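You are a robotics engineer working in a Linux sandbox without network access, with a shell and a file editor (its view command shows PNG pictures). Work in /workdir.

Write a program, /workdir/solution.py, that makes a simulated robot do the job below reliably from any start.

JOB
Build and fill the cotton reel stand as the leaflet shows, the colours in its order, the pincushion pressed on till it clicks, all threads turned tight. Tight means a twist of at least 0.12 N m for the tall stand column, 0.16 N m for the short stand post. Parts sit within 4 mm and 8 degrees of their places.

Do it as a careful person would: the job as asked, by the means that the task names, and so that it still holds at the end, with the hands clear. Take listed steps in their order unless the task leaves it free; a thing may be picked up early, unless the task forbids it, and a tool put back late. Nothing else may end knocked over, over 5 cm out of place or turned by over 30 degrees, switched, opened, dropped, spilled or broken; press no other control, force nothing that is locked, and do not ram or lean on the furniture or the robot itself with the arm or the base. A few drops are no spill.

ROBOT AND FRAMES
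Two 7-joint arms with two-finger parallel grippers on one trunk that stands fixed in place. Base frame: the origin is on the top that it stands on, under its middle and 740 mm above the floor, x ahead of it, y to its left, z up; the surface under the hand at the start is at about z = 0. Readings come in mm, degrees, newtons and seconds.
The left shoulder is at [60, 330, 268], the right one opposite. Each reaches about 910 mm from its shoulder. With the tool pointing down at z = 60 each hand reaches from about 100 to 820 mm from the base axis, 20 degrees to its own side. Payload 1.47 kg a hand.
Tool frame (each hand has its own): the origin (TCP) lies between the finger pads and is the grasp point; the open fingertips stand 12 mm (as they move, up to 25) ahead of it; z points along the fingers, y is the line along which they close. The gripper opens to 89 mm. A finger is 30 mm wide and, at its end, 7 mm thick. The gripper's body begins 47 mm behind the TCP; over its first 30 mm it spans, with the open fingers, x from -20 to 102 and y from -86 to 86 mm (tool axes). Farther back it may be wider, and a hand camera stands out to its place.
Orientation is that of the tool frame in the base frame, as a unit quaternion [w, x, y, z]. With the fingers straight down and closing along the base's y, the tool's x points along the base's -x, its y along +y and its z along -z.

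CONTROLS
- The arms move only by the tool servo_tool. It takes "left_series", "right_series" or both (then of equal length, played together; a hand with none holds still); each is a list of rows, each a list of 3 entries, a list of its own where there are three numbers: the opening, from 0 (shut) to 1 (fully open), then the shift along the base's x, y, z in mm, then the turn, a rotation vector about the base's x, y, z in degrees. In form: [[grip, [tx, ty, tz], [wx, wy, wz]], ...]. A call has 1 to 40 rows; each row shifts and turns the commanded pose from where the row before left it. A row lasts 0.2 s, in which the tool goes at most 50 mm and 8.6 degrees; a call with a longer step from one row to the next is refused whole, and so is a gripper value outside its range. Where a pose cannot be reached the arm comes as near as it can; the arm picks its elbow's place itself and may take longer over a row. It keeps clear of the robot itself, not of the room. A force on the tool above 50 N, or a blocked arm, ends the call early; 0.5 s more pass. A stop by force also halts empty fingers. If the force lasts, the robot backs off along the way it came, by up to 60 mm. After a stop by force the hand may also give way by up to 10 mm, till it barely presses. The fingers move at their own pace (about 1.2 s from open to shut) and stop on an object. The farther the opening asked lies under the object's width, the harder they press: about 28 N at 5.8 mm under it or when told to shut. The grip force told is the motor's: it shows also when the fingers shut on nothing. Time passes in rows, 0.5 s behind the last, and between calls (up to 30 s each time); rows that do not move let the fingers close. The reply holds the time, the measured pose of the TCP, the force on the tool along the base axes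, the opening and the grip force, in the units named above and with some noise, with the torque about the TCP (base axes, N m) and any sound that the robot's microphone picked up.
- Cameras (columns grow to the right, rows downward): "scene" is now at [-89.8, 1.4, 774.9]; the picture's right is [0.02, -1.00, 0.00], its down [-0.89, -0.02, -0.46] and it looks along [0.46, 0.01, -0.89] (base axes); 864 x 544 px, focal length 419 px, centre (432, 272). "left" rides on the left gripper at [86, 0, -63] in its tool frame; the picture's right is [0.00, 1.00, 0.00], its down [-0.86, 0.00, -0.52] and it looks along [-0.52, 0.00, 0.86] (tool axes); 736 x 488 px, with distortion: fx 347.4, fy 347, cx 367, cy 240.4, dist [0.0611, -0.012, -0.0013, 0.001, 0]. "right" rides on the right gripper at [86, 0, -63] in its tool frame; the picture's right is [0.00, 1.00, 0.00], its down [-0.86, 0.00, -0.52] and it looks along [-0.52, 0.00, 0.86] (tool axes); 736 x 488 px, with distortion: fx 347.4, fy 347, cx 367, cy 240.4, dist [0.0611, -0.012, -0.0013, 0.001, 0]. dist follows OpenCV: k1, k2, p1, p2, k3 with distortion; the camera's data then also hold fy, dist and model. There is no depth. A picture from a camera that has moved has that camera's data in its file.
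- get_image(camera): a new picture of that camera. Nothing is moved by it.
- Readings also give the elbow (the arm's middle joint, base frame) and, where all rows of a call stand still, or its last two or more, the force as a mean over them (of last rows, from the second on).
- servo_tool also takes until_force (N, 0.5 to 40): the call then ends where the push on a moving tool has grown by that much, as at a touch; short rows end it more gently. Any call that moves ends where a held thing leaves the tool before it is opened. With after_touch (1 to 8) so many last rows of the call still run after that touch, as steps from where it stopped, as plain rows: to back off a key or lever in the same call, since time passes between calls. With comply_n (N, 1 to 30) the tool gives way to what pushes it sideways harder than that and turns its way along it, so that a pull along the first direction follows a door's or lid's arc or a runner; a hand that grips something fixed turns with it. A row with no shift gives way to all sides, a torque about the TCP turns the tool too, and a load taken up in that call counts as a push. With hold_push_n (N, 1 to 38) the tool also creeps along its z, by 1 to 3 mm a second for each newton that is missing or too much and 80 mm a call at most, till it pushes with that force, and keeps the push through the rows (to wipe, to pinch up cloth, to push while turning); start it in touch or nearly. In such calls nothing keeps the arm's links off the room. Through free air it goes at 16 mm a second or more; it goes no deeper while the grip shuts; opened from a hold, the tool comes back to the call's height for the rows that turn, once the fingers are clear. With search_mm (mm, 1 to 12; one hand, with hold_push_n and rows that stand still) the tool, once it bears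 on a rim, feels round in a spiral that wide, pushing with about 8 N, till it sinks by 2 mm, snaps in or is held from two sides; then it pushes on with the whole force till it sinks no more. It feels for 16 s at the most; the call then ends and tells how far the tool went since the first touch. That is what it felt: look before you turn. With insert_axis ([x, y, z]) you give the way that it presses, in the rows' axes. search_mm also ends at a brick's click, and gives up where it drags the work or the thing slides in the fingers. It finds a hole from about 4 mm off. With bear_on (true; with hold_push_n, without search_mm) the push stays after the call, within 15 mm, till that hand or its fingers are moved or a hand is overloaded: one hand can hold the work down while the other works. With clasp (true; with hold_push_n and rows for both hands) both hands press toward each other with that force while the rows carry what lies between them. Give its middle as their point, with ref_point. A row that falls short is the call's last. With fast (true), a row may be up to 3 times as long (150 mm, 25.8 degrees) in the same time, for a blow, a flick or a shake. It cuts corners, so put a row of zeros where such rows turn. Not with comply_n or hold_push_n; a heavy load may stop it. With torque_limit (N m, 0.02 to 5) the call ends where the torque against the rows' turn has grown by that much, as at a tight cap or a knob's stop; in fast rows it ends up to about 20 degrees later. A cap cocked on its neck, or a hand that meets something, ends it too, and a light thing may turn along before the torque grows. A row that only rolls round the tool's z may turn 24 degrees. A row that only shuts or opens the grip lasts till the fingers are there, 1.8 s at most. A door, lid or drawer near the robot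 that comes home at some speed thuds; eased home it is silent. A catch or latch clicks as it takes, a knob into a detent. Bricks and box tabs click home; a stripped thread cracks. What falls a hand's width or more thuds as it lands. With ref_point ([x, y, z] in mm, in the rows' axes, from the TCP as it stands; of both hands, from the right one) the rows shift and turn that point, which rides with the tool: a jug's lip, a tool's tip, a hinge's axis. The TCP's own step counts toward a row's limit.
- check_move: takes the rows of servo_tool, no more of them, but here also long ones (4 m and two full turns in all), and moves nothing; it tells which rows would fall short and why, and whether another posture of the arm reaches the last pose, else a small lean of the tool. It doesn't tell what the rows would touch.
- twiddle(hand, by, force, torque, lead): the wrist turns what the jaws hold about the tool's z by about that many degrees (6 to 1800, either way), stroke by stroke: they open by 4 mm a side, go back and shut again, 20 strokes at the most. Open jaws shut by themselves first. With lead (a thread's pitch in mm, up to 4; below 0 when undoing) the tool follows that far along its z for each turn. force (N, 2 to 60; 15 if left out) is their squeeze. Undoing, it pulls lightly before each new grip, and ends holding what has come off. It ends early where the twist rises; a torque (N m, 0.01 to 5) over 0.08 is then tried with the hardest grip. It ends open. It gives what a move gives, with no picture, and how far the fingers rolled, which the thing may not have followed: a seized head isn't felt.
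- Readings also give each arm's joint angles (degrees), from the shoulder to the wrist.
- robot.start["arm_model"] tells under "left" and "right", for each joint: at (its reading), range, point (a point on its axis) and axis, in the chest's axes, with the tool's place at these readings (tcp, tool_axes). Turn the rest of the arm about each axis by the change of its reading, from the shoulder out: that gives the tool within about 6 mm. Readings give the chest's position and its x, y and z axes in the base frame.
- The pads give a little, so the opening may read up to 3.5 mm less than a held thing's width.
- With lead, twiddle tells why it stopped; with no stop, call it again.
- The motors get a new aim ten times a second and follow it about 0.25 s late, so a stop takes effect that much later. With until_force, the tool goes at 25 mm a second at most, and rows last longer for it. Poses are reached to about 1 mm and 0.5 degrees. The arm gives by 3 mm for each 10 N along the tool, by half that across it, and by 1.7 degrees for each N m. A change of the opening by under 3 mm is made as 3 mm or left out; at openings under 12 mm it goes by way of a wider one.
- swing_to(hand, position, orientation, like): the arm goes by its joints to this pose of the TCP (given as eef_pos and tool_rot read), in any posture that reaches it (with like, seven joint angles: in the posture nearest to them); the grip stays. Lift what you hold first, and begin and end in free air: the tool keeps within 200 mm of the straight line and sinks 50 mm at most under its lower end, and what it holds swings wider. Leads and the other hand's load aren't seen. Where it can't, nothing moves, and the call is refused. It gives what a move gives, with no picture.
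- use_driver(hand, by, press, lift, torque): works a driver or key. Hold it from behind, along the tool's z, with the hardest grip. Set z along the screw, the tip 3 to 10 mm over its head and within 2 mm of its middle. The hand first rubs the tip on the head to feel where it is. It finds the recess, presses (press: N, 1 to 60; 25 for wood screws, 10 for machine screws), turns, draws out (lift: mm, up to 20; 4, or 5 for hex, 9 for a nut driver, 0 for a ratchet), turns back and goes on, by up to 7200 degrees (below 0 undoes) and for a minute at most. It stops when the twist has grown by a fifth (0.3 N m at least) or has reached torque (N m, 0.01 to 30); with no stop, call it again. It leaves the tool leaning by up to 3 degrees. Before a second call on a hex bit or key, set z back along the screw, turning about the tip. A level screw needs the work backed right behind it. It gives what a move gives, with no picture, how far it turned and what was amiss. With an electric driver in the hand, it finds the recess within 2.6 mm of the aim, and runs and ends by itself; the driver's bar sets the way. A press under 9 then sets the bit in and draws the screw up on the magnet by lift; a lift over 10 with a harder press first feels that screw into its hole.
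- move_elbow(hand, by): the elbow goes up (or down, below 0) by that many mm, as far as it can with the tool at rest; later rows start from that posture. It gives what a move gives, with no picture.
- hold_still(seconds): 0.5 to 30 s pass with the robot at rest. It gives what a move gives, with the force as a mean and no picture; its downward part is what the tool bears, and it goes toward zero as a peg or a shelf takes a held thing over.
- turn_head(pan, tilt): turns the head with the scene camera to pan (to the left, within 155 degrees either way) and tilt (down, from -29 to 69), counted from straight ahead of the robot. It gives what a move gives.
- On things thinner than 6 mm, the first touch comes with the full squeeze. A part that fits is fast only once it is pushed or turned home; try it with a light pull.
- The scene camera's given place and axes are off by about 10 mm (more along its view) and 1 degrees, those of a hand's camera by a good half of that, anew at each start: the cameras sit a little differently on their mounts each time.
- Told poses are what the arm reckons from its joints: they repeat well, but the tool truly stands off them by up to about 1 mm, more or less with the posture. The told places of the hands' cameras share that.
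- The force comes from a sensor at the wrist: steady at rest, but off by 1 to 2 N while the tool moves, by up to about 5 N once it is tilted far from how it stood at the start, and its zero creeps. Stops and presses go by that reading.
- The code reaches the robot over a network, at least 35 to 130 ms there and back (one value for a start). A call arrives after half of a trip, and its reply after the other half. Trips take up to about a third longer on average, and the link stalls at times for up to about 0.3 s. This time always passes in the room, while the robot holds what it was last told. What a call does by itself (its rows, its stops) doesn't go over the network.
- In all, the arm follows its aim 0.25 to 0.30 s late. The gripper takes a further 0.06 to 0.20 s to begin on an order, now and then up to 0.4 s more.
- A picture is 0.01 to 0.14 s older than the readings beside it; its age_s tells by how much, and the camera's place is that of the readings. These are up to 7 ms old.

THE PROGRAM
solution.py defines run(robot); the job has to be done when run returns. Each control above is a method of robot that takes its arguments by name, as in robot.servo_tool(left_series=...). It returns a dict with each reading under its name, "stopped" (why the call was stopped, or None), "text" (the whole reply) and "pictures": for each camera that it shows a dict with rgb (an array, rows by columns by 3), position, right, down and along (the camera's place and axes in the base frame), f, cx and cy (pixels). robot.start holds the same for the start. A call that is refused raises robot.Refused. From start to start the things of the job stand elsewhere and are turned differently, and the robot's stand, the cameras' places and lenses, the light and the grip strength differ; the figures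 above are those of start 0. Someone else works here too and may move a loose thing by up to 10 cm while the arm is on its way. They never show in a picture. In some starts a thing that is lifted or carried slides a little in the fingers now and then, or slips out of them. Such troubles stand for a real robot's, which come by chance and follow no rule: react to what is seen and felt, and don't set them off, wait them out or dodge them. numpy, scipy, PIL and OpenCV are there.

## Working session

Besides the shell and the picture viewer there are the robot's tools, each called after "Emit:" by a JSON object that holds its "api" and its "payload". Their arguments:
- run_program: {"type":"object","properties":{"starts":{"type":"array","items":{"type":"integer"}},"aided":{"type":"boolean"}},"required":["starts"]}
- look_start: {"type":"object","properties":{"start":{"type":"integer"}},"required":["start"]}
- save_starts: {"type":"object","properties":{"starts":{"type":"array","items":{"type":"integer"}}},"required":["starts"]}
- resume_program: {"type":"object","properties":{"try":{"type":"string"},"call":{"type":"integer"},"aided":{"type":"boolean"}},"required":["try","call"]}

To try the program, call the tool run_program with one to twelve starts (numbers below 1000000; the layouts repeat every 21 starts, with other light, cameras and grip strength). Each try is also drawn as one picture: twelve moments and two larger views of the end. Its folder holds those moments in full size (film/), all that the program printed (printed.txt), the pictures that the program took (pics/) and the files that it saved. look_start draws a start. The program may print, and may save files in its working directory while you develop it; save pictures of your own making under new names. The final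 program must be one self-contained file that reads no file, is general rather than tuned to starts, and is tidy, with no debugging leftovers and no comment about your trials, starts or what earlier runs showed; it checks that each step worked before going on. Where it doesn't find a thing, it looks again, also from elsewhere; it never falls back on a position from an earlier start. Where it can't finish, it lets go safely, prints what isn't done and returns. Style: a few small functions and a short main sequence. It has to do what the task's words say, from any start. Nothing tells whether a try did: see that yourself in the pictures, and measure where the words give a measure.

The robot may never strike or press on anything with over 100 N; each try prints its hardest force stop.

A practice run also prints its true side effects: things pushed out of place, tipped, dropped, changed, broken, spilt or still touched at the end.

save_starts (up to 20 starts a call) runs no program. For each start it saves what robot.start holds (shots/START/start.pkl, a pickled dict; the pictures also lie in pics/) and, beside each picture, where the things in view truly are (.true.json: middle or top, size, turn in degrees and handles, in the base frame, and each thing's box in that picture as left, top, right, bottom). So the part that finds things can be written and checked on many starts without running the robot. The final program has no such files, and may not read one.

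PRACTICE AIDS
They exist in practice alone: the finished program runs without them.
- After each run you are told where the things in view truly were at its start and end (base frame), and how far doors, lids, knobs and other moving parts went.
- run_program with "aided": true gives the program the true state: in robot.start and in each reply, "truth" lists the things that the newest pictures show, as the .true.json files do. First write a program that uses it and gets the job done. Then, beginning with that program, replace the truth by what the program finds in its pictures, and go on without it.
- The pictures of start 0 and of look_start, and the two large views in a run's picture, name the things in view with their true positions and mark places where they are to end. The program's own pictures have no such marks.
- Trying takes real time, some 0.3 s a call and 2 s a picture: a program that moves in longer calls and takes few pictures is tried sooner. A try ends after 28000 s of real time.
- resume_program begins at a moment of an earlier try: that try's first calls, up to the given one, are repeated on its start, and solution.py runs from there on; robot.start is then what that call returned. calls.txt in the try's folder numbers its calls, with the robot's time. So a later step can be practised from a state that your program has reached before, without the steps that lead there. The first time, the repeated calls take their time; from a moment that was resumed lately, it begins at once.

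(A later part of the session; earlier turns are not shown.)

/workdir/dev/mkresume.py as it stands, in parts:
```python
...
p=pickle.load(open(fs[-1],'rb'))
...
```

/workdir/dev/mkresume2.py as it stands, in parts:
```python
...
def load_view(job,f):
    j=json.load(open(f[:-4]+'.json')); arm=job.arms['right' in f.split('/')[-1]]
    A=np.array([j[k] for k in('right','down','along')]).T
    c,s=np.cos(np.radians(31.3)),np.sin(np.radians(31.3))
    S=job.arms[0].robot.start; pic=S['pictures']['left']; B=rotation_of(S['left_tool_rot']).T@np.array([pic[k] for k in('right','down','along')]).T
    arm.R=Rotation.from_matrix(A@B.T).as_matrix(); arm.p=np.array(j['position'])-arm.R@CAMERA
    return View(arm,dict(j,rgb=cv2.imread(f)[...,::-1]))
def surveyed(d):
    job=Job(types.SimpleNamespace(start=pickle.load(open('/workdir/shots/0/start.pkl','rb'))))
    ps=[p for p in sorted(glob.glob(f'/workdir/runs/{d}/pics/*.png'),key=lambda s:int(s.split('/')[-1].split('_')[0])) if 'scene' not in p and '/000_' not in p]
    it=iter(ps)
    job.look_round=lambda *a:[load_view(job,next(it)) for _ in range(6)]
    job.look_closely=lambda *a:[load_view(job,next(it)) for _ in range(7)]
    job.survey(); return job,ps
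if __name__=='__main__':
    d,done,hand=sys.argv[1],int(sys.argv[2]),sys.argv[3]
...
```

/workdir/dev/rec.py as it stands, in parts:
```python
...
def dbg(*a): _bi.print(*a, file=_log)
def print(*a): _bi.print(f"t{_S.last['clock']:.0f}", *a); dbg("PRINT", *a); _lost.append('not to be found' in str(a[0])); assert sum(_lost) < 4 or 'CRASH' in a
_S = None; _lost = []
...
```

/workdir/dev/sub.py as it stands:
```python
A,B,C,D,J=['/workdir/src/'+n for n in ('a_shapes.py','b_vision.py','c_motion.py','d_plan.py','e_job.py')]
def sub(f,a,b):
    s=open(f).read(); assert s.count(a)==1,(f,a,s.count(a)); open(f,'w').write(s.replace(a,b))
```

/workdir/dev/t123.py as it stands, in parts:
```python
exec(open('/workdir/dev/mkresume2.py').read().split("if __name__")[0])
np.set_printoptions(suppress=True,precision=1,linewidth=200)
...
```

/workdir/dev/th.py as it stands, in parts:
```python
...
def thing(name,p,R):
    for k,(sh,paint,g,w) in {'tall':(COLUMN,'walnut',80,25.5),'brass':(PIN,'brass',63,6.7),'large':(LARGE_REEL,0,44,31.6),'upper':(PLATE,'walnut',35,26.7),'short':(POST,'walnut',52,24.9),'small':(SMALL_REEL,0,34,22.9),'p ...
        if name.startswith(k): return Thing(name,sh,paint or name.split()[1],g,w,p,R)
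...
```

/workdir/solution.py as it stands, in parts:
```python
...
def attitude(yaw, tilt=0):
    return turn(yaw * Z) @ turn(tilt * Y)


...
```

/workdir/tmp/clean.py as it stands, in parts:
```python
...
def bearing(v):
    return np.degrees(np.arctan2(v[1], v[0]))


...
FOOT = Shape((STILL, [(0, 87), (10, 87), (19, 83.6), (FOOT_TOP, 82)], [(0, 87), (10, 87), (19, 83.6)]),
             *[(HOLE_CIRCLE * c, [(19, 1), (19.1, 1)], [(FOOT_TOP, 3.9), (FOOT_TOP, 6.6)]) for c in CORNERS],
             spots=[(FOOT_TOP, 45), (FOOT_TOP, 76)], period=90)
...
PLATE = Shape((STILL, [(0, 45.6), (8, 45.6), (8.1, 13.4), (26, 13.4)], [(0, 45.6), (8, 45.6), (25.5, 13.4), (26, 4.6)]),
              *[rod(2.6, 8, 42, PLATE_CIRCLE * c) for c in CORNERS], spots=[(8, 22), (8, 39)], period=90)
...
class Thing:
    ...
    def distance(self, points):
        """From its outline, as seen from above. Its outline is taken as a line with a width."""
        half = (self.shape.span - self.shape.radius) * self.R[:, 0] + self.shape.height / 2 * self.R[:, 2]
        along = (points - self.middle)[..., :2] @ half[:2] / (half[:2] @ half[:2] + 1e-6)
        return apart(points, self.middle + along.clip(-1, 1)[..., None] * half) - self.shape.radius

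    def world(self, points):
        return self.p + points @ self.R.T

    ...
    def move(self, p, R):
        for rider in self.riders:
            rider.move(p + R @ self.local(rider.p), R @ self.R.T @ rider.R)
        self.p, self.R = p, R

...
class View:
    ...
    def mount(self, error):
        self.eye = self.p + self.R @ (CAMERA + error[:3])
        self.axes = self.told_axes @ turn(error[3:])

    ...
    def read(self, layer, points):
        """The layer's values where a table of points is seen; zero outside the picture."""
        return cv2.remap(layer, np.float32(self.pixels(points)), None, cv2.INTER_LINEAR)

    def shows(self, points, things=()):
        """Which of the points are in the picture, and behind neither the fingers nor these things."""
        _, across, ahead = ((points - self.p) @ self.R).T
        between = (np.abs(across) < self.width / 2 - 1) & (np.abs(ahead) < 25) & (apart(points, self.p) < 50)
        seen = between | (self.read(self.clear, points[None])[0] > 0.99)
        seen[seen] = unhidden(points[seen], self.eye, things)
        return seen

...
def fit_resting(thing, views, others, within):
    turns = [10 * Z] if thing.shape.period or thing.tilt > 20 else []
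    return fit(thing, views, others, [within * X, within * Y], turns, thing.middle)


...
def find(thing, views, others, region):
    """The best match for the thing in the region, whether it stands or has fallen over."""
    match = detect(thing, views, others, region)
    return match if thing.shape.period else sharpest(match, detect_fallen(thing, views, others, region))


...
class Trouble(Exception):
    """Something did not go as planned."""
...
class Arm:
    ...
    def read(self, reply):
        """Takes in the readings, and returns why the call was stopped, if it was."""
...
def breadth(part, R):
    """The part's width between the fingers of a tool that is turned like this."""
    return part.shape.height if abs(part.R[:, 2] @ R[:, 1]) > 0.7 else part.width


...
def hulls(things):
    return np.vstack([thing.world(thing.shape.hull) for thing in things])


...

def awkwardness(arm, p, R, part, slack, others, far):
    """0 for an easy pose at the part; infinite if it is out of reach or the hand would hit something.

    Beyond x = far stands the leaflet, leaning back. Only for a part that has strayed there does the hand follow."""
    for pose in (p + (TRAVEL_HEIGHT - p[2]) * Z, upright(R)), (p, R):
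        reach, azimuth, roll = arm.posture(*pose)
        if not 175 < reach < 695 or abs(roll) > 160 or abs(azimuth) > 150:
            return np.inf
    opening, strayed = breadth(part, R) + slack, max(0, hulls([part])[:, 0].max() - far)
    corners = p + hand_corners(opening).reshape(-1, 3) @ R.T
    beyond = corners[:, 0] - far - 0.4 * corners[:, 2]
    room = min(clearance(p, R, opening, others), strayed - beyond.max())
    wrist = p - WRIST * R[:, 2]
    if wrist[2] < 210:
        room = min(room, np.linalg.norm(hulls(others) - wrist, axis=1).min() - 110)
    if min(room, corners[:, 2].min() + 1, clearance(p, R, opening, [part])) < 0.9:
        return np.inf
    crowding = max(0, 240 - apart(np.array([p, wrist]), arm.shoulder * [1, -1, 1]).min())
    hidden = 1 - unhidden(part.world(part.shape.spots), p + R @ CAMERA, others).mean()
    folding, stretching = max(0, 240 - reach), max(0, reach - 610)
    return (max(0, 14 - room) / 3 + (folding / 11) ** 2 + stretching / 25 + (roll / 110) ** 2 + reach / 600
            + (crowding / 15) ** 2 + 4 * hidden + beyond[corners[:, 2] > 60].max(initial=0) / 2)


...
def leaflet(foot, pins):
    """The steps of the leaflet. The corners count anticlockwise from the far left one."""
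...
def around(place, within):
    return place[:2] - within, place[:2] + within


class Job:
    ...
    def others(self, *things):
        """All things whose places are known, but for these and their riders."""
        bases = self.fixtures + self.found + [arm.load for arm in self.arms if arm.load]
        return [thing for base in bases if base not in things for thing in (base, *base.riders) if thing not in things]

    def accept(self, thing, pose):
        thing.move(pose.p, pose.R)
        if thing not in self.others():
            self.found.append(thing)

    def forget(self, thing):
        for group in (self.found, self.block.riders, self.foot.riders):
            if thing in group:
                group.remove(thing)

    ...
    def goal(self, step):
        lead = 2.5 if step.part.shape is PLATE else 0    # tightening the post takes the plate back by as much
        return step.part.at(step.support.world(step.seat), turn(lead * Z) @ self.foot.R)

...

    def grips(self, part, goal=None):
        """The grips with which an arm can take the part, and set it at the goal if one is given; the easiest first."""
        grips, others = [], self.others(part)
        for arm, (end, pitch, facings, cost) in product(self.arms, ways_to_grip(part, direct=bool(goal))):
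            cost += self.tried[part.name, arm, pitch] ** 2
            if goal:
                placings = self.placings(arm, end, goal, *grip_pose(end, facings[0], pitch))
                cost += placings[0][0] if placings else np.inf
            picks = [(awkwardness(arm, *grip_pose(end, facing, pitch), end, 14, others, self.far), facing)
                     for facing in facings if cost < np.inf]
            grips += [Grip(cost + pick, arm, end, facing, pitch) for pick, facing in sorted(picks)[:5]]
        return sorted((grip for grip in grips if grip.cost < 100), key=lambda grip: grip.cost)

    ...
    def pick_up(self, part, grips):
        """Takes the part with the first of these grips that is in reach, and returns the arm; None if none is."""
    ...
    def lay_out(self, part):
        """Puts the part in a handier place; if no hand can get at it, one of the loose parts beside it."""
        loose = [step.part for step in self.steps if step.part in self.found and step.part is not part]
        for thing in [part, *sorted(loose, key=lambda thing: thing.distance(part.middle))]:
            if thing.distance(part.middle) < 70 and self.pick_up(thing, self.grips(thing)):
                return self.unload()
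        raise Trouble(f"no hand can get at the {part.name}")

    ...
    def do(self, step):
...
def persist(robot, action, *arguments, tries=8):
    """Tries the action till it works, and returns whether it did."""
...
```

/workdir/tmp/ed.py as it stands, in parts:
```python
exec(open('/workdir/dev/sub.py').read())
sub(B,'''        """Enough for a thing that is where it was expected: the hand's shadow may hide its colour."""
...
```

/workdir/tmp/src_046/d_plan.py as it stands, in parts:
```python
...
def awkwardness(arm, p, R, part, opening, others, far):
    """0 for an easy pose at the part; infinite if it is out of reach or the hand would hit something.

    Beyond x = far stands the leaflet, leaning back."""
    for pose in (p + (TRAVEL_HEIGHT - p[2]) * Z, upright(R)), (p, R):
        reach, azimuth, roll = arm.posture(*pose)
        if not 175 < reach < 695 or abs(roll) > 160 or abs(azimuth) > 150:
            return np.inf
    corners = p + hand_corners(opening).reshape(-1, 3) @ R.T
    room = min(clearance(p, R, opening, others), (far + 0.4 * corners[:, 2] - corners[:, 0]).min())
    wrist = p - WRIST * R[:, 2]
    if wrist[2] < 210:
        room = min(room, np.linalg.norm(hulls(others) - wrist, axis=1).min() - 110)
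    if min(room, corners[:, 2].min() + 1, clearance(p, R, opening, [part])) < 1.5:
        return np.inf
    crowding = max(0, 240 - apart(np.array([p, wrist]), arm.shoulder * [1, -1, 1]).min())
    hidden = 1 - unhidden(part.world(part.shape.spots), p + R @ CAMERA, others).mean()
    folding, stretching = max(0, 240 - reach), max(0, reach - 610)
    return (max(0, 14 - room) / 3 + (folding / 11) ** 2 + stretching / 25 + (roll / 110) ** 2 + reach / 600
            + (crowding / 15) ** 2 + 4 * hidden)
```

View /workdir/tmp/m.png

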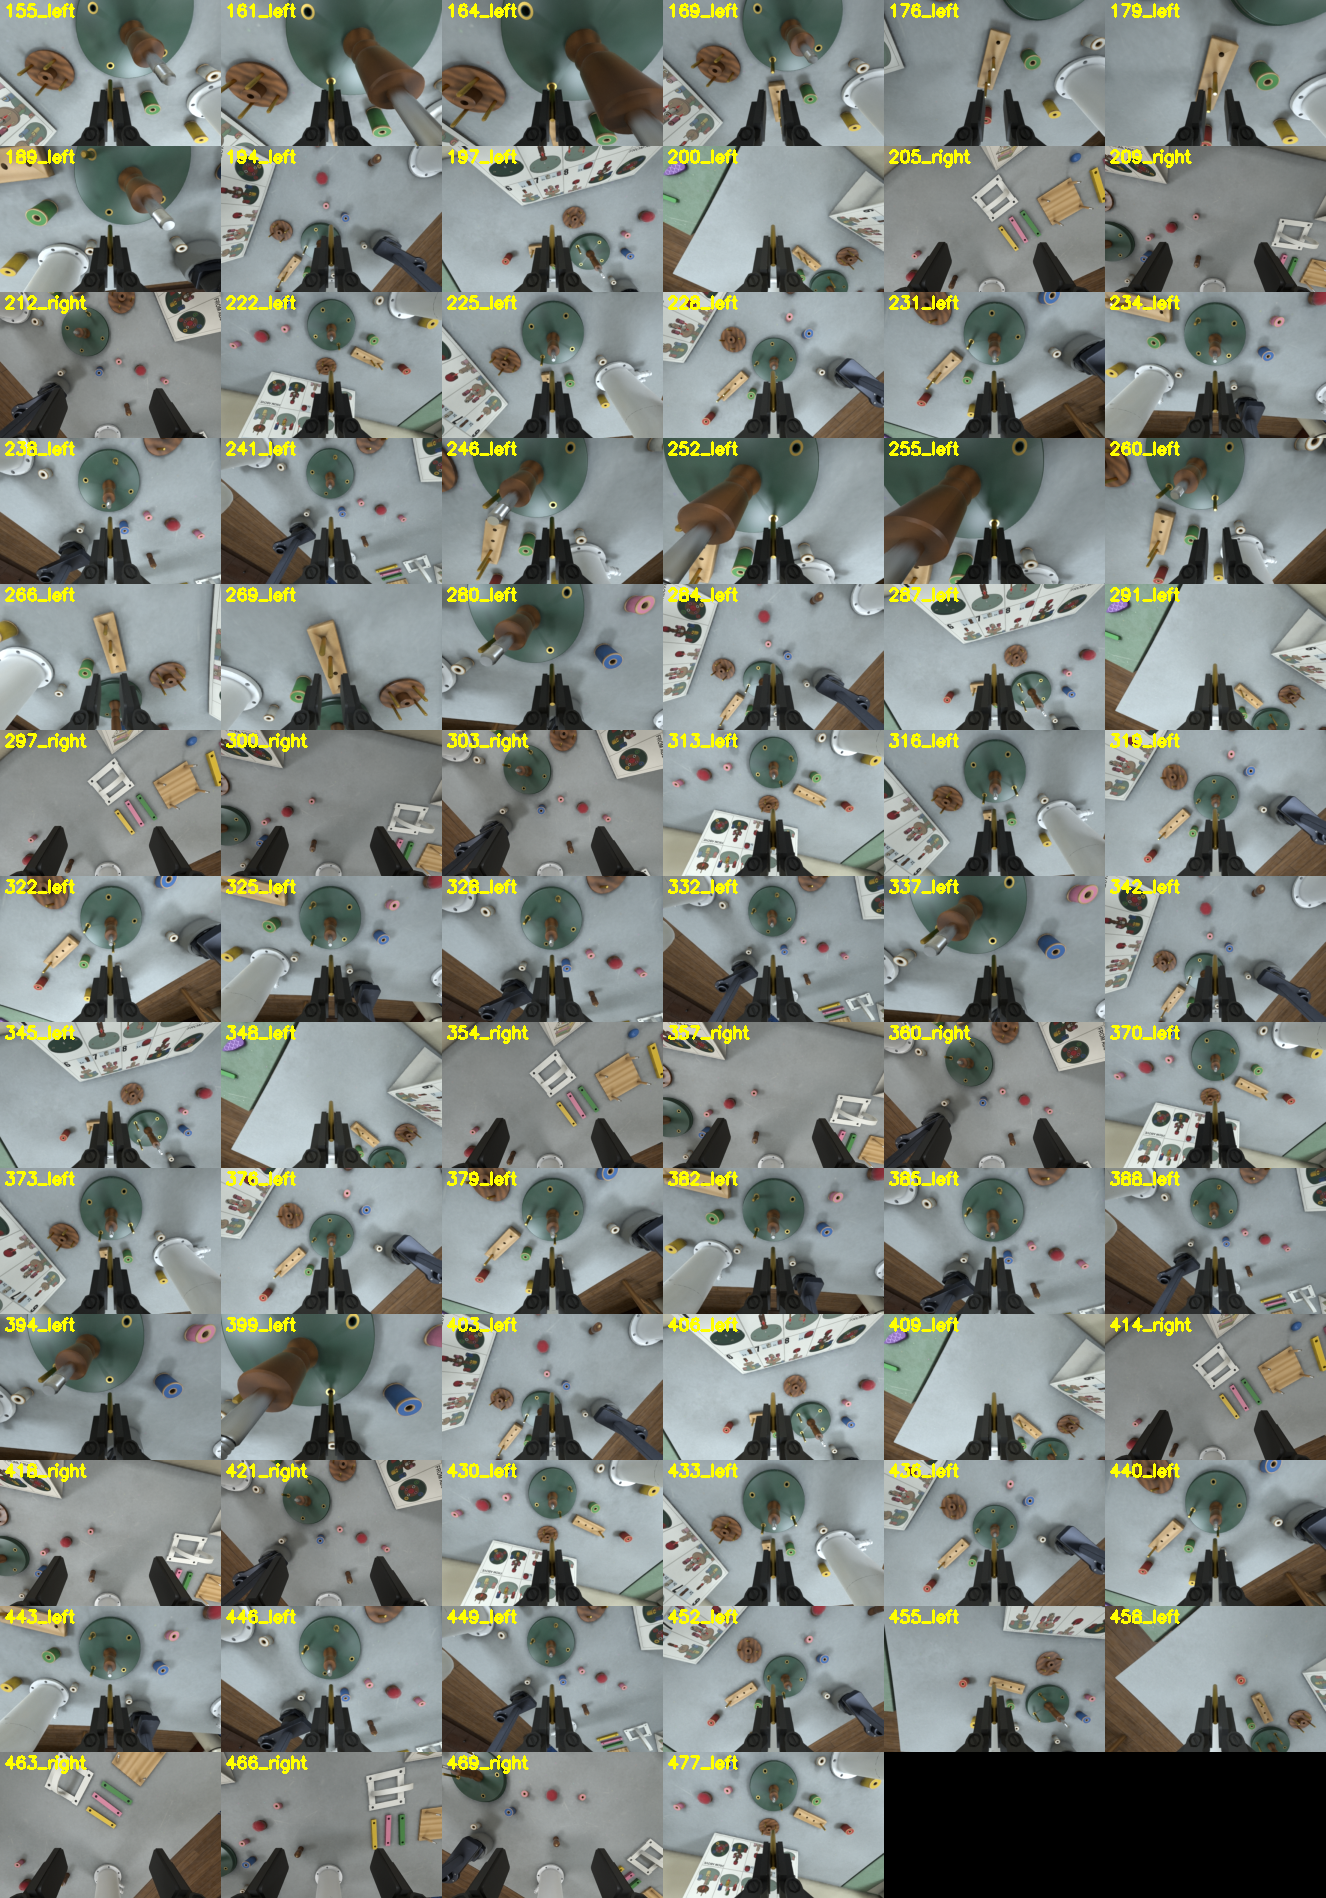

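```bash
cd /workdir && cat > tmp/d142.py <<'EOF'
import sys
sys.argv=['x']; src=open('/workdir/dev/mkresume2.py').read(); exec(src[:src.index("if __name__")])
job,ps=surveyed('072_start142')
print(job.foot.p, bearing(job.foot.R[:,0]), job.far, [a.mount.round(2) for a in job.arms])
s=job.steps[0]; g=job.goal(s); job.forget(s.part); s.part.move(g.p,g.R); job.foot.riders.append(s.part)
for a in job.arms: a.width=6
for n in (155,161,164,169,189,225,231,246,252,255,280,316,322,337,394,399):
    v=load_view(job,f'/workdir/runs/072_start142/pics/{n}_left.png')
    m=fit_resting(job.foot,[v],job.others(job.foot),5)
    sp=job.foot.world(FOOT.spots)[None]
    t=v.read(v.tints,sp)[0]; t=t[v.shows(sp[0],job.foot.riders)]
    print(n,round(float(m.edge),3),round(float(m.colour),3),m.thing.p.round(1),np.median(t,0).round(2))
EOF
cat > tmp/d146.py <<'EOF'
import sys
sys.argv=['x']; src=open('/workdir/dev/mkresume2.py').read(); exec(src[:src.index("if __name__")])
job,ps=surveyed('072_start146')
col=job.steps[0].part; vs=[]
for a in job.arms: a.width=0.5
for n in (153,156,159,162,166,169,172): vs.append(load_view(job,f'/workdir/runs/072_start146/pics/{n}_right.png'))
m=find(col,vs,job.others(col),around(np.array([483,-89,0.]),50)); job.accept(col,m.thing)
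print(job.far,col.middle,col.R[:,2],m.edge,hulls([col])[:,0].max())
plate=[s.part for s in job.steps if s.part.shape is PLATE][0]; plate.move(np.array([295,264,0.]),plate.R)
far=job.far
for lee in (0,10,15,20,25,30,40):
    job.far=far+lee
    print(lee,[(round(g.cost,1),g.arm.hand,g.facing,g.pitch) for g in job.grips(col)[:5]],[(round(g.cost,1),g.arm.hand,g.facing,g.pitch) for g in job.grips(col,job.goal(job.steps[0]))[:3]])
EOF
(python3 tmp/d142.py > tmp/d142.txt 2>&1 &) ; python3 tmp/d146.py; sleep 3; cat tmp/d142.txt; nproc
```

```text
504.26684220514676 [483.56168612 -88.25537675  14.29988959] [ 0.15369166  0.98612181 -0.06279052] 0.4343031977646001 499.79660965203954
0 [] []
10 [] []
15 [] []
20 [(np.float64(30.3), 'right', 0, -40), (np.float64(35.0), 'left', 0, -40)] []
25 [(np.float64(28.6), 'right', 0, -40), (np.float64(28.9), 'right', 0, -20), (np.float64(29.1), 'left', 180, 0), (np.float64(29.6), 'right', 0, -60), (np.float64(30.0), 'right', 180, 0)] []
30 [(np.float64(16.9), 'left', 180, -30), (np.float64(18.2), 'right', 180, -30), (np.float64(26.9), 'right', 0, -40), (np.float64(27.2), 'right', 0, -20), (np.float64(27.4), 'left', 180, 0)] [(np.float64(17.9), 'left', 180, -30), (np.float64(19.2), 'right', 180, -30)]
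40 [(np.float64(12.5), 'left', 180, -45), (np.float64(13.5), 'left', 180, -30), (np.float64(14.9), 'right', 180, -30), (np.float64(15.0), 'right', 180, -45), (np.float64(26.0), 'right', 0, -20)] [(np.float64(13.5), 'left', 180, -45), (np.float64(14.6), 'left', 180, -30), (np.float64(15.9), 'right', 180, -30)]
[2.25422462e+02 1.28930766e+02 1.77635684e-15] 0.08700198057600517 475 [array([ 4.68,  1.17,  2.35, -0.44, -0.19,  0.42]), array([-0.26, -1.07, -3.56,  0.9 ,  1.18, -0.55])]
155 0.405 0.635 [225.6 128.3   0. ] [-0.48 -0.16  0.01]
161 0.397 0.656 [225.4 129.    0. ] [-0.48 -0.14  0.02]
164 0.425 0.626 [225.7 128.6   0. ] [-0.46 -0.12  0.02]
169 0.433 0.66 [225.8 128.1   0. ] [-0.45 -0.16  0.02]
189 0.325 0.665 [227.2 129.2   0. ] [-0.47 -0.17  0.01]
225 0.511 0.744 [225.2 129.    0. ] [-0.48 -0.16  0.02]
231 0.467 0.729 [226.  128.9   0. ] [-0.46 -0.16  0.02]
246 0.349 0.606 [226.  128.2   0. ] [-0.54 -0.16  0.02]
252 0.359 0.623 [226.7 128.9   0. ] [-0.57 -0.15  0.03]
255 0.396 0.609 [226.5 129.    0. ] [-0.57 -0.16  0.03]
280 0.364 0.482 [228.3 132.4   0. ] [-0.37 -0.1   0.01]
316 0.489 0.748 [225.3 129.3   0. ] [-0.49 -0.17  0.02]
322 0.457 0.725 [225.8 128.9   0. ] [-0.45 -0.16  0.01]
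337 0.345 0.487 [228.3 131.9   0. ] [-0.36 -0.1   0.01]
394 0.344 0.488 [228.3 132.2   0. ] [-0.36 -0.1   0.01]
399 0.324 0.536 [229.  132.4   0. ] [-0.48 -0.11  0.02]
2
```

```bash
cd /workdir && cat > tmp/edit.py <<'EOF'
exec(open('dev/sub.py').read())
sub(J,'''    def grips(self, part, goal=None):
        """The grips with which an arm can take the part, and set it at the goal if one is given; the easiest first."""
        grips, others = [], self.others(part)
''','''    def grips(self, part, goal=None, leeway=0):
        """The grips with which an arm can take the part, and set it at the goal if one is given; the easiest first.

        The hand goes no farther out than the parts are seen to lie, but for the leeway."""
        grips, others = [], self.others(part)
        far = max(self.far, hulls([part])[:, 0].max()) + leeway
''')
sub(J,"end, 14, others, self.far), facing)","end, 14, others, far), facing)")
sub(J,'''        """Puts the part in a handier place; if no hand can get at it, one of the loose parts beside it."""
''','''        """Puts the part in a handier place, or else a loose part beside it. Failing that, goes nearer the leaflet."""
''')
sub(J,'''        for thing in [part, *sorted(loose, key=lambda thing: thing.distance(part.middle))]:
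            if thing.distance(part.middle) < 70 and self.pick_up(thing, self.grips(thing)):
''','''        loose.sort(key=lambda thing: thing.distance(part.middle))
        for leeway, thing in product((0, 15, 25, 35), [part, *loose]):
            if thing.distance(part.middle) < 70 and self.pick_up(thing, self.grips(thing, leeway=leeway)):
''')
sub(D,'''    Beyond x = far stands the leaflet, leaning back. Only for a part that has strayed there does the hand follow."""''','''    Beyond x = far stands the leaflet, leaning back."""''')
sub(D,"    opening, strayed = breadth(part, R) + slack, max(0, hulls([part])[:, 0].max() - far)\n","    opening = breadth(part, R) + slack\n")
sub(D,"strayed - beyond.max())","-beyond.max())")
EOF
cp -r src tmp/src_072; grep -n "strayed" src/*.py; sed -n '/open(.\/workdir\/tmp\/res.py/,$p' dev/mkresume.py; cat dev/rec.py | head -60; cat build.sh
```

```text
src/d_plan.py:81:    Beyond x = far stands the leaflet, leaning back. Only for a part that has strayed there does the hand follow."""
src/d_plan.py:86:    opening, strayed = breadth(part, R) + slack, max(0, hulls([part])[:, 0].max() - far)
src/d_plan.py:89:    room = min(clearance(p, R, opening, others), strayed - beyond.max())
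open('/workdir/tmp/res.py','w').write(f'''
def experiment(robot):
    job = Job(robot); _S.job = job
    things, mounts, load = {things!r}, {mounts!r}, {p['load']!r}
    for arm in job.arms: arm.mount = np.array(mounts[arm.hand]); arm.opening = arm.width
    job.arm = job.arms[{int(p['hand']=='right')}]
    for k, t in enumerate([job.foot, job.block] + [s.part for s in job.steps]):
        if t.name not in things: job.forget(t); continue
        t.p, t.R = map(np.array, things[t.name])
        if 2 <= k < 2 + {done}: job.forget(t); job.foot.riders.append(t)
        elif t.name in load: job.forget(t); job.arm.load = t; job.arm.opening = 0
        elif t in job.block.riders and t.tilt < 5 and job.block.distance(t.p) < 0: pass
        elif k: job.forget(t); job.found.append(t)
    job.far = 530
    left = job.steps[{done}:]
    while left and persist(robot, job.do, left[0]): left.pop(0)
    persist(robot, job.leave)
    print("not done: " + ", ".join(step.part.name for step in left) if left else "the stand is built")
''')


# ---------------------------------------------------------------- dev recorder
import pickle as _pk, builtins as _bi, time as _time, sys as _sys
np.set_printoptions(suppress=True, linewidth=220, precision=1)
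_log = open("log.txt", "w", buffering=1)
def dbg(*a): _bi.print(*a, file=_log)
def print(*a): _bi.print(f"t{_S.last['clock']:.0f}", *a); dbg("PRINT", *a); _lost.append('not to be found' in str(a[0])); assert sum(_lost) < 4 or 'CRASH' in a
_S = None; _lost = []
_tf = open('truths.pkl', 'wb')
_KIND = {FOOT: 'iron stand', COLUMN: 'tall', PIN: 'brass', PLATE: 'upper', POST: 'short', CUSHION: 'pincush', LARGE_REEL: 'large', SMALL_REEL: 'small', BLOCK: 'pin block'}
def _true(t):
    c = t.world(t.shape.height / 2 * Z); T = [u for u in _S.truth or [] if u['name'].startswith(_KIND.get(t.shape, '?'))]
    if not T: return ''
    u = min(T, key=lambda u: np.linalg.norm(u['centre'] - c))
    return f"true-est {np.array(u['centre']) - c} tilt {u['tilt']}" + (f" dyaw {wrap(u['yaw'] - bearing(t.R[:, 0]), 90):.1f}" if t.shape.period else f" ddir {wrap(u['yaw'] - bearing(t.R[:, 2]), 90):.0f}" if t.lying else '')
class _Rec:
    def __init__(s, robot):
        s._r = robot; s.start = robot.start; s.Refused = robot.Refused; s.n = 0; s.last = dict(robot.start); s.truth = robot.start.get('truth'); s.job = None; s.h = 'left'
    def __getattr__(s, name):
        f = getattr(s._r, name)
        def call(**k):
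            try: r = f(**k)
            except s.Refused as e:
                dbg('   REFUSED', name, np.array(k.get('position', [])), str(e)[:200]); raise
            s.n += 1; s.truth = r.get('truth') or s.truth
            if r.get('truth'): _pk.dump((s.n, name, r.get('clock'), r['truth']), _tf); _tf.flush()
            if name == 'get_image':
                h = k['camera']; pic = dict(r['pictures'][h])
                pic.update(p=np.array(s.last[h + '_eef_pos']), R=rotation_of(s.last[h + '_tool_rot']), w=s.last[h + '_grip_width'], hand=h, truth=s.truth); del pic['rgb']
                if s.job:
                    pic['mount'] = [a.mount for a in s.job.arms if a.hand == h][0]
                    pic['things'] = [(t.name, t.p, t.R) for t in s.job.others()]; pic['load'] = [a.load.name for a in s.job.arms if a.load]
                pic['png'] = cv2.imencode('.jpg', r['pictures'][h]['rgb'], [1, 97, cv2.IMWRITE_JPEG_SAMPLING_FACTOR, cv2.IMWRITE_JPEG_SAMPLING_FACTOR_444])[1].tobytes()
                _pk.dump(pic, open(f'v{s.n:04d}_{h[0]}.pkl', 'wb')); dbg(f'   #{s.n} image {h}')
            elif name == 'check_move':
                if 'every row is in reach' not in r['text']: dbg(f'   #{s.n} check', r['text'][:260].replace('\n', ' '))
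            else:
                s.last = r; h = s.h = k.get('hand') or ('left' if 'left_series' in k else 'right' if 'right_series' in k else s.h)
                x = {a: b for a, b in k.items() if not a.endswith('series') and a not in ('hand', 'orientation', 'like', 'position')}
                load = [a.load for a in s.job.arms if a.load] if s.job else []
                if name != 'hold_still' or r.get('heard') or r['stopped']:
                    dbg(f"   #{s.n} t{r['clock']:.0f} {name[:5]} {h[0]}", np.array(r[h + '_eef_pos']), 'f', np.array(r[h + '_ft_force']), 'tz %.2f' % r[h + '_torque'][2], 'w', r[h + '_grip_width'],
                        *x.values(), (r['stopped'] or '').split(';')[0].replace('the force on the tool changed by as much as was asked', 'touch'), r.get('heard') or '', r.get('fingers rolled', ''), np.round(r[h + '_joint angles']).astype(int) if name == 'swing_to' else '')
            return r
        return call
_fit, _detect, _depth = fit, detect, [0]
def fit(thing, views, others, shifts, turns=(), *a, **k):
    m = _fit(thing, views, others, shifts, turns, *a, **k)
    if not _depth[0]: dbg(f'   fit {thing.name} {len(shifts)}+{len(turns)} d', m.thing.p - thing.p, turn_between(thing.R, m.thing.R), f'e{m.edge:.2f} c{m.colour:.2f}', _true(m.thing))
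    return m
def detect(thing, *a, **k):
    _depth[0] += 1; m = _detect(thing, *a, **k); _depth[0] -= 1
    dbg(f'   detect {thing.name}', m.thing.p, f'e{m.edge:.2f} c{m.colour:.2f}', _true(m.thing)); return m
_detect_fallen = detect_fallen
def detect_fallen(thing, *a, **k):
    _depth[0] += 1; m = _detect_fallen(thing, *a, **k); _depth[0] -= 1
    dbg(f'   fallen {thing.name}', m.thing.middle, 'tilt %.0f dir %.0f' % (m.thing.tilt, bearing(m.thing.R[:, 2])), f'e{m.edge:.2f} c{m.colour:.2f}', _true(m.thing)); return m
_fit_held = fit_held
def fit_held(part, view, *a):
#!/bin/sh
cd /workdir; cat src/*.py > tmp/clean.py
if [ "$1" = clean ]; then cp tmp/clean.py solution.py; else cat tmp/clean.py dev/rec.py $1 > solution.py; fi
python3 -m py_compile solution.py && rm -rf __pycache__
```

```bash
cd /workdir && cat > tmp/edit.py <<'EOF'
exec(open('dev/sub.py').read())
sub(J,'    def grips(self, part, goal=None):\n','    def grips(self, part, goal=None, leeway=0):\n')
sub(J,"end, 14, others, self.far), facing)","end, 14, others, self.far, leeway), facing)")
sub(J,'''        """Puts the part in a handier place; if no hand can get at it, one of the loose parts beside it."""
''','''        """Puts the part in a handier place, or else a loose part beside it. Failing that, goes nearer the leaflet."""
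''')
sub(J,'''        for thing in [part, *sorted(loose, key=lambda thing: thing.distance(part.middle))]:
            if thing.distance(part.middle) < 70 and self.pick_up(thing, self.grips(thing)):
''','''        loose.sort(key=lambda thing: thing.distance(part.middle))
        for leeway, thing in product((0, 15, 25, 35), [part, *loose]):
            if thing.distance(part.middle) < 70 and self.pick_up(thing, self.grips(thing, leeway=leeway)):
''')
sub(D,"def awkwardness(arm, p, R, part, slack, others, far):","def awkwardness(arm, p, R, part, slack, others, far, leeway=0):")
sub(D,"strayed - beyond.max())","strayed + leeway - beyond.max())")
EOF
python3 tmp/edit.py; awk 'length>120' src/*.py; sed -n 60,100p dev/rec.py
cat > tmp/x142.py <<'EOF'
def experiment(robot):
    job = Job(robot); _S.job = job
    persist(robot, job.survey)
    dbg('MOUNTS', [a.mount.tolist() for a in job.arms], job.foot.p)
    try:
        for s in job.steps[:4]:
            job.do(s)
    except Trouble as t: print(t)
_search = Job.search
def _nosearch(self, thing):
    if thing.shape is FOOT: raise Trouble('foot search')
    return _search(self, thing)
Job.search = _nosearch
EOF
./build.sh tmp/x142.py
```

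```text
def fit_held(part, view, *a):
    _depth[0] += 1; m = _fit_held(part, view, *a); _depth[0] -= 1
    d = m.thing.p - part.p
    dbg(f'   held {part.name}', d, turn_between(part.R, m.thing.R), f'e{m.edge:.2f}', _true(m.thing), 'SLID' if abs(d[2]) > .01 else ''); return m
def _trace(name):
    f = getattr(Job, name)
    def g(self, *a, **k):
        _S.job = self
        dbg(f"{name.upper()} t{_S.last['clock']:.0f}", *[getattr(getattr(x, 'part', x), 'name', getattr(x, 'hand', '')) for x in a[:2]])
        if name == 'hover': dbg('   grip', a[1].arm.hand, 'cost %.1f' % a[1].cost, a[1].facing, a[1].pitch, 'tilt %.0f dir %.0f' % (a[0].tilt, bearing(a[0].R[:, 2])), a[0].middle)
        return f(self, *a, **k)
    setattr(Job, name, g)
for _n in ('survey', 'search', 'fetch', 'aim', 'insert', 'screw', 'press', 'seen_in_place', 'put_down', 'hover'): _trace(_n)
_run = run
def run(robot):
    global _S
    t = _time.time(); dbg('wall start', _time.strftime('%H:%M:%S')); _S = _Rec(robot)
    try: (globals().get('experiment') or _run)(_S)
    except Exception as e:
        import traceback; dbg(traceback.format_exc()); print('CRASH', repr(e)[:150], traceback.extract_tb(e.__traceback__)[-1].lineno)
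    finally: dbg('wall', _time.time() - t, 'cpu', _time.process_time())
```

Emit:
{"api": "run_program", "payload": {"starts": [142], "aided": true}}

```text
start 142: the program ran to its end; ended at 642 s after 348 calls; force stops 0; side effects: none; picture: runs/073_start142/film.png
truly, at the start (base frame, mm): iron stand foot middle [228.0, 130.0, 16.0], turned -90.0 degrees; large cotton reel middle [212.0, 286.0, 21.0], turned -87.0 degrees; large cotton reel middle [283.0, 481.0, 21.0], turned 17.0 degrees; large cotton reel middle [106.0, 425.0, 21.0], turned 168.0 degrees; upper tier plate middle [395.0, 167.0, 21.0], turned 180.0 degrees; small cotton reel middle [410.0, -187.0, 14.0], turned -75.0 degrees; small cotton reel middle [64.0, 49.0, 14.0], turned 178.0 degrees; tall stand column middle [352.0, -19.0, 61.0], turned 103.0 degrees; short stand post middle [218.0, -229.0, 31.0], turned -140.0 degrees; pincushion middle [343.0, -99.0, 18.0], turned -25.0 degrees; reel stand leaflet middle [594.0, 152.0, 133.0], turned -88.0 degrees; pin block middle [290.0, 312.0, 11.0], turned -97.0 degrees
truly, at the end (base frame, mm): iron stand foot middle [227.0, 131.0, 16.0], turned -90.0 degrees; brass reel pin middle [273.0, 177.0, 38.0], turned -85.0 degrees; brass reel pin middle [182.0, 86.0, 38.0], turned 60.0 degrees; large cotton reel middle [199.0, -19.0, 21.0], turned -155.0 degrees; large cotton reel middle [212.0, 286.0, 21.0], turned -87.0 degrees; large cotton reel middle [283.0, 481.0, 21.0], turned 17.0 degrees; large cotton reel middle [106.0, 425.0, 21.0], turned 168.0 degrees; upper tier plate middle [395.0, 167.0, 21.0], turned 180.0 degrees; small cotton reel middle [410.0, -187.0, 14.0], turned -75.0 degrees; small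 cotton reel middle [64.0, 49.0, 14.0], turned 178.0 degrees; small cotton reel middle [284.0, -21.0, 14.0], turned 27.0 degrees; small cotton reel middle [103.0, 239.0, 14.0], turned -165.0 degrees; tall stand column middle [227.0, 131.0, 81.0], turned 103.0 degrees; short stand post middle [218.0, -229.0, 31.0], turned -140.0 degrees; pincushion middle [343.0, -99.0, 18.0], turned -25.0 degrees; pin block middle [290.0, 312.0, 11.0], turned -97.0 degrees
t125 the rings of the foot are not to be seen
t222 the rings of the foot are not to be seen
```

```bash
cd /workdir; d=$(ls -d runs/*_start142 | tail -1); echo $d; grep -E "MOUNTS|foot|PRINT|image" $d/log.txt | tail -70 | cut -c1-200
```

```text
runs/073_start142
   #124 image left
   #127 image left
   #130 image left
   #133 image left
   #136 image left
   #139 image left
   #142 image left
PRINT the rings of the foot are not to be seen
   #145 image left
   #148 image left
   #151 image left
   #157 image right
   #160 image right
   #163 image right
   detect foot [227.4 130.7   0. ] e0.53 c0.63 true-est [ 0.6 -0.7  6. ] tilt 0 dyaw -0.5
   #167 image right
   #170 image right
   #173 image right
   #176 image right
   #179 image right
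   #182 image right
   #185 image right
   #194 image left
   #197 image left
   #200 image left
   #203 image left
   #206 image left
   #209 image left
   #212 image left
MOUNTS [[2.442689985860341, 0.44931898781210516, 0.9273892229856809, 0.12360454845742258, -0.005415906001077465, 0.49168785108575297], [1.1738363208979692, -0.44347425889142583, -2.33335262157442, 0.6
   #217 image left
   #220 image left
   #230 image left
   fit foot 2+1 d [ 0.8  1.4 -0. ] [0.  0.  0.1] e0.63 c0.55 true-est [1.4 0.5 6. ] tilt 0 dyaw -0.1
   #235 image left
   fit foot 2+1 d [-0.3  1.2  0. ] [0.  0.  0.3] e0.59 c0.48 true-est [0.7 0.2 6. ] tilt 0 dyaw -0.4
   #249 image left
   fit foot 2+1 d [-1.   1.5  0. ] [ 0.  0. -0.] e0.64 c0.64 true-est [ 2.7 -1.3  6. ] tilt 0 dyaw -0.3
   #253 image left
   fit foot 2+1 d [-0.1 -2.2  0. ] [ 0.   0.  -0.1] e0.65 c0.76 true-est [2.8 0.9 6. ] tilt 0 dyaw -0.2
   #258 image left
   #261 image left
   #271 image left
   fit foot 2+1 d [ 0.9 -1.5  0. ] [0.  0.  1.3] e0.39 c0.69 true-est [1.9 2.5 6. ] tilt 0 dyaw -1.5
   #276 image left
   fit foot 2+1 d [0.2 0.9 0. ] [ 0.   0.  -0.1] e0.39 c0.61 true-est [1.7 1.6 6. ] tilt 0 dyaw -1.3
   #279 image left
   fit foot 2+1 d [ 0.1 -0.4  0. ] [0.  0.  0.6] e0.36 c0.65 true-est [0.6 2.  6. ] tilt 0 dyaw -1.9
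   #284 image left
   fit foot 2+1 d [-0.5  0.2  0. ] [ 0.   0.  -1.4] e0.40 c0.73 true-est [1.2 1.8 6. ] tilt 0 dyaw -0.5
   #290 image left
   #293 image left
   #303 image left
   fit foot 2+1 d [-0.  -0.8  0. ] [0.  0.  0.8] e0.36 c0.60 true-est [1.2 2.6 6. ] tilt 0 dyaw -1.4
   #308 image left
   fit foot 2+1 d [0.5 1.1 0. ] [ 0.   0.  -1.4] e0.34 c0.67 true-est [0.7 1.5 6. ] tilt 0 dyaw 0.0
   #311 image left
   fit foot 2+1 d [0.2 0.8 0. ] [0.  0.  0.4] e0.38 c0.62 true-est [0.5 0.7 6. ] tilt 0 dyaw -0.3
   #316 image left
   fit foot 2+1 d [-1.2 -0.9  0. ] [ 0.   0.  -0.3] e0.34 c0.60 true-est [1.7 1.5 6. ] tilt 0 dyaw -0.0
   #322 image left
   #325 image left
   #335 image left
   fit foot 2+1 d [0.9 2.2 0. ] [ 0.  0. -0.] e0.51 c0.53 true-est [ 0.9 -0.7  6. ] tilt 0 dyaw -0.0
   #340 image left
   fit foot 2+1 d [0.7 0.1 0. ] [0.  0.  0.1] e0.49 c0.54 true-est [ 0.1 -0.8  6. ] tilt 0 dyaw -0.2
   #343 image left
   fit foot 2+1 d [-0.1  0.5  0. ] [ 0.  0. -1.] e0.51 c0.55 true-est [ 0.2 -1.2  6. ] tilt 0 dyaw 0.9
   #348 image left
   fit foot 2+1 d [-0.7 -1.4  0. ] [0.  0.  0.8] e0.50 c0.53 true-est [0.9 0.2 6. ] tilt 0 dyaw 0.0
```

```bash
cd /workdir && python3 dev/mkresume2.py 072_start146 0 left | cut -c1-300 && python3 - <<'EOF'
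s=open('/workdir/tmp/res.py').read()
s=s.replace("    left = job.steps[0:]\n","""    col = job.steps[0].part; R = attitude(81.1, 93.6); col.move(np.array([483.6, -88.3, 14.3]) - 61 * R[:, 2], R)
    job.steps[9].part.move(np.array([295., 264, 0]), attitude(3))
    left = job.steps[:1]
""")
assert 'col.move' in s
open('/workdir/tmp/res.py','w').write(s)
EOF
./build.sh tmp/res.py; tail -12 solution.py | cut -c1-150
```

```text
{'foot': [277.0, -19.0, -0.0], 'head pole': [0.0, 0.0, 0.0], 'arm base left': [60.0, 330.0, 0.0], 'arm base right': [60.0, -330.0, 0.0], 'tall stand column': [465.0, -153.0, 0.0], 'upper tier plate': [437.0, 3.0, 0.0], 'pin block': [436.0, 184.0, 0.0], 'brass pin 1': [419.0, 136.0, 5.0], 'brass pin 
        t.p, t.R = map(np.array, things[t.name])
        if 2 <= k < 2 + 0: job.forget(t); job.foot.riders.append(t)
        elif t.name in load: job.forget(t); job.arm.load = t; job.arm.opening = 0
        elif t in job.block.riders and t.tilt < 5 and job.block.distance(t.p) < 0: pass
        elif k: job.forget(t); job.found.append(t)
    job.far = 504.26684220514676
    col = job.steps[0].part; R = attitude(81.1, 93.6); col.move(np.array([483.6, -88.3, 14.3]) - 61 * R[:, 2], R)
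    job.steps[9].part.move(np.array([295., 264, 0]), attitude(3))
    left = job.steps[:1]
    while left and persist(robot, job.do, left[0]): left.pop(0)
    persist(robot, job.leave)
    print("not done: " + ", ".join(step.part.name for step in left) if left else "the stand is built")
```

Emit:
{"api": "resume_program", "payload": {"try": "072_start146", "call": 171}}

```text
start 146: the program ran to its end; ended at 574 s after 66 calls; force stops 0; side effects: none; picture: runs/074_start146/film.png
truly, at the start (base frame, mm): iron stand foot middle [278.0, -20.0, 16.0], turned -90.0 degrees; brass reel pin middle [454.0, 231.0, 37.0], turned 70.0 degrees; brass reel pin middle [443.0, 199.0, 37.0], turned 70.0 degrees; brass reel pin middle [431.0, 167.0, 37.0], turned 70.0 degrees; brass reel pin middle [420.0, 135.0, 37.0], turned 70.0 degrees; large cotton reel middle [311.0, 155.0, 21.0], turned 38.0 degrees; large cotton reel middle [109.0, 46.0, 21.0], turned 67.0 degrees; large cotton reel middle [171.0, 111.0, 21.0], turned 71.0 degrees; upper tier plate middle [437.0, 2.0, 21.0], turned -83.0 degrees; small cotton reel middle [396.0, -270.0, 14.0], turned -21.0 degrees; small cotton reel middle [168.0, -231.0, 14.0], turned -48.0 degrees; small cotton reel middle [472.0, -370.0, 14.0], turned 122.0 degrees; tall stand column middle [464.0, -153.0, 61.0], turned -67.0 degrees; short stand post middle [322.0, -143.0, 31.0], turned -115.0 degrees; pincushion middle [105.0, -241.0, 18.0], turned -35.0 degrees; pin block middle [437.0, 183.0, 11.0], turned -110.0 degrees
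truly, at the end (base frame, mm): iron stand foot middle [278.0, -20.0, 16.0], turned -90.0 degrees; brass reel pin middle [454.0, 231.0, 37.0], turned 70.0 degrees; brass reel pin middle [443.0, 199.0, 37.0], turned 70.0 degrees; brass reel pin middle [431.0, 167.0, 37.0], turned 70.0 degrees; brass reel pin middle [420.0, 135.0, 37.0], turned 70.0 degrees; large cotton reel middle [311.0, 155.0, 21.0], turned 38.0 degrees; large cotton reel middle [109.0, 46.0, 21.0], turned 67.0 degrees; large cotton reel middle [171.0, 111.0, 21.0], turned 71.0 degrees; large cotton reel middle [229.0, -148.0, 21.0], turned -32.0 degrees; upper tier plate middle [295.0, 264.0, 21.0], turned 3.0 degrees; small cotton reel middle [396.0, -270.0, 14.0], turned -21.0 degrees; small cotton reel middle [99.0, -98.0, 14.0], turned -130.0 degrees; small cotton reel middle [168.0, -231.0, 14.0], turned -48.0 degrees; small cotton reel middle [472.0, -370.0, 14.0], turned 122.0 degrees; tall stand column middle [278.0, -20.0, 81.0], turned 77.0 degrees; short stand post middle [322.0, -143.0, 31.0], turned -115.0 degrees
t574 the stand is built
```

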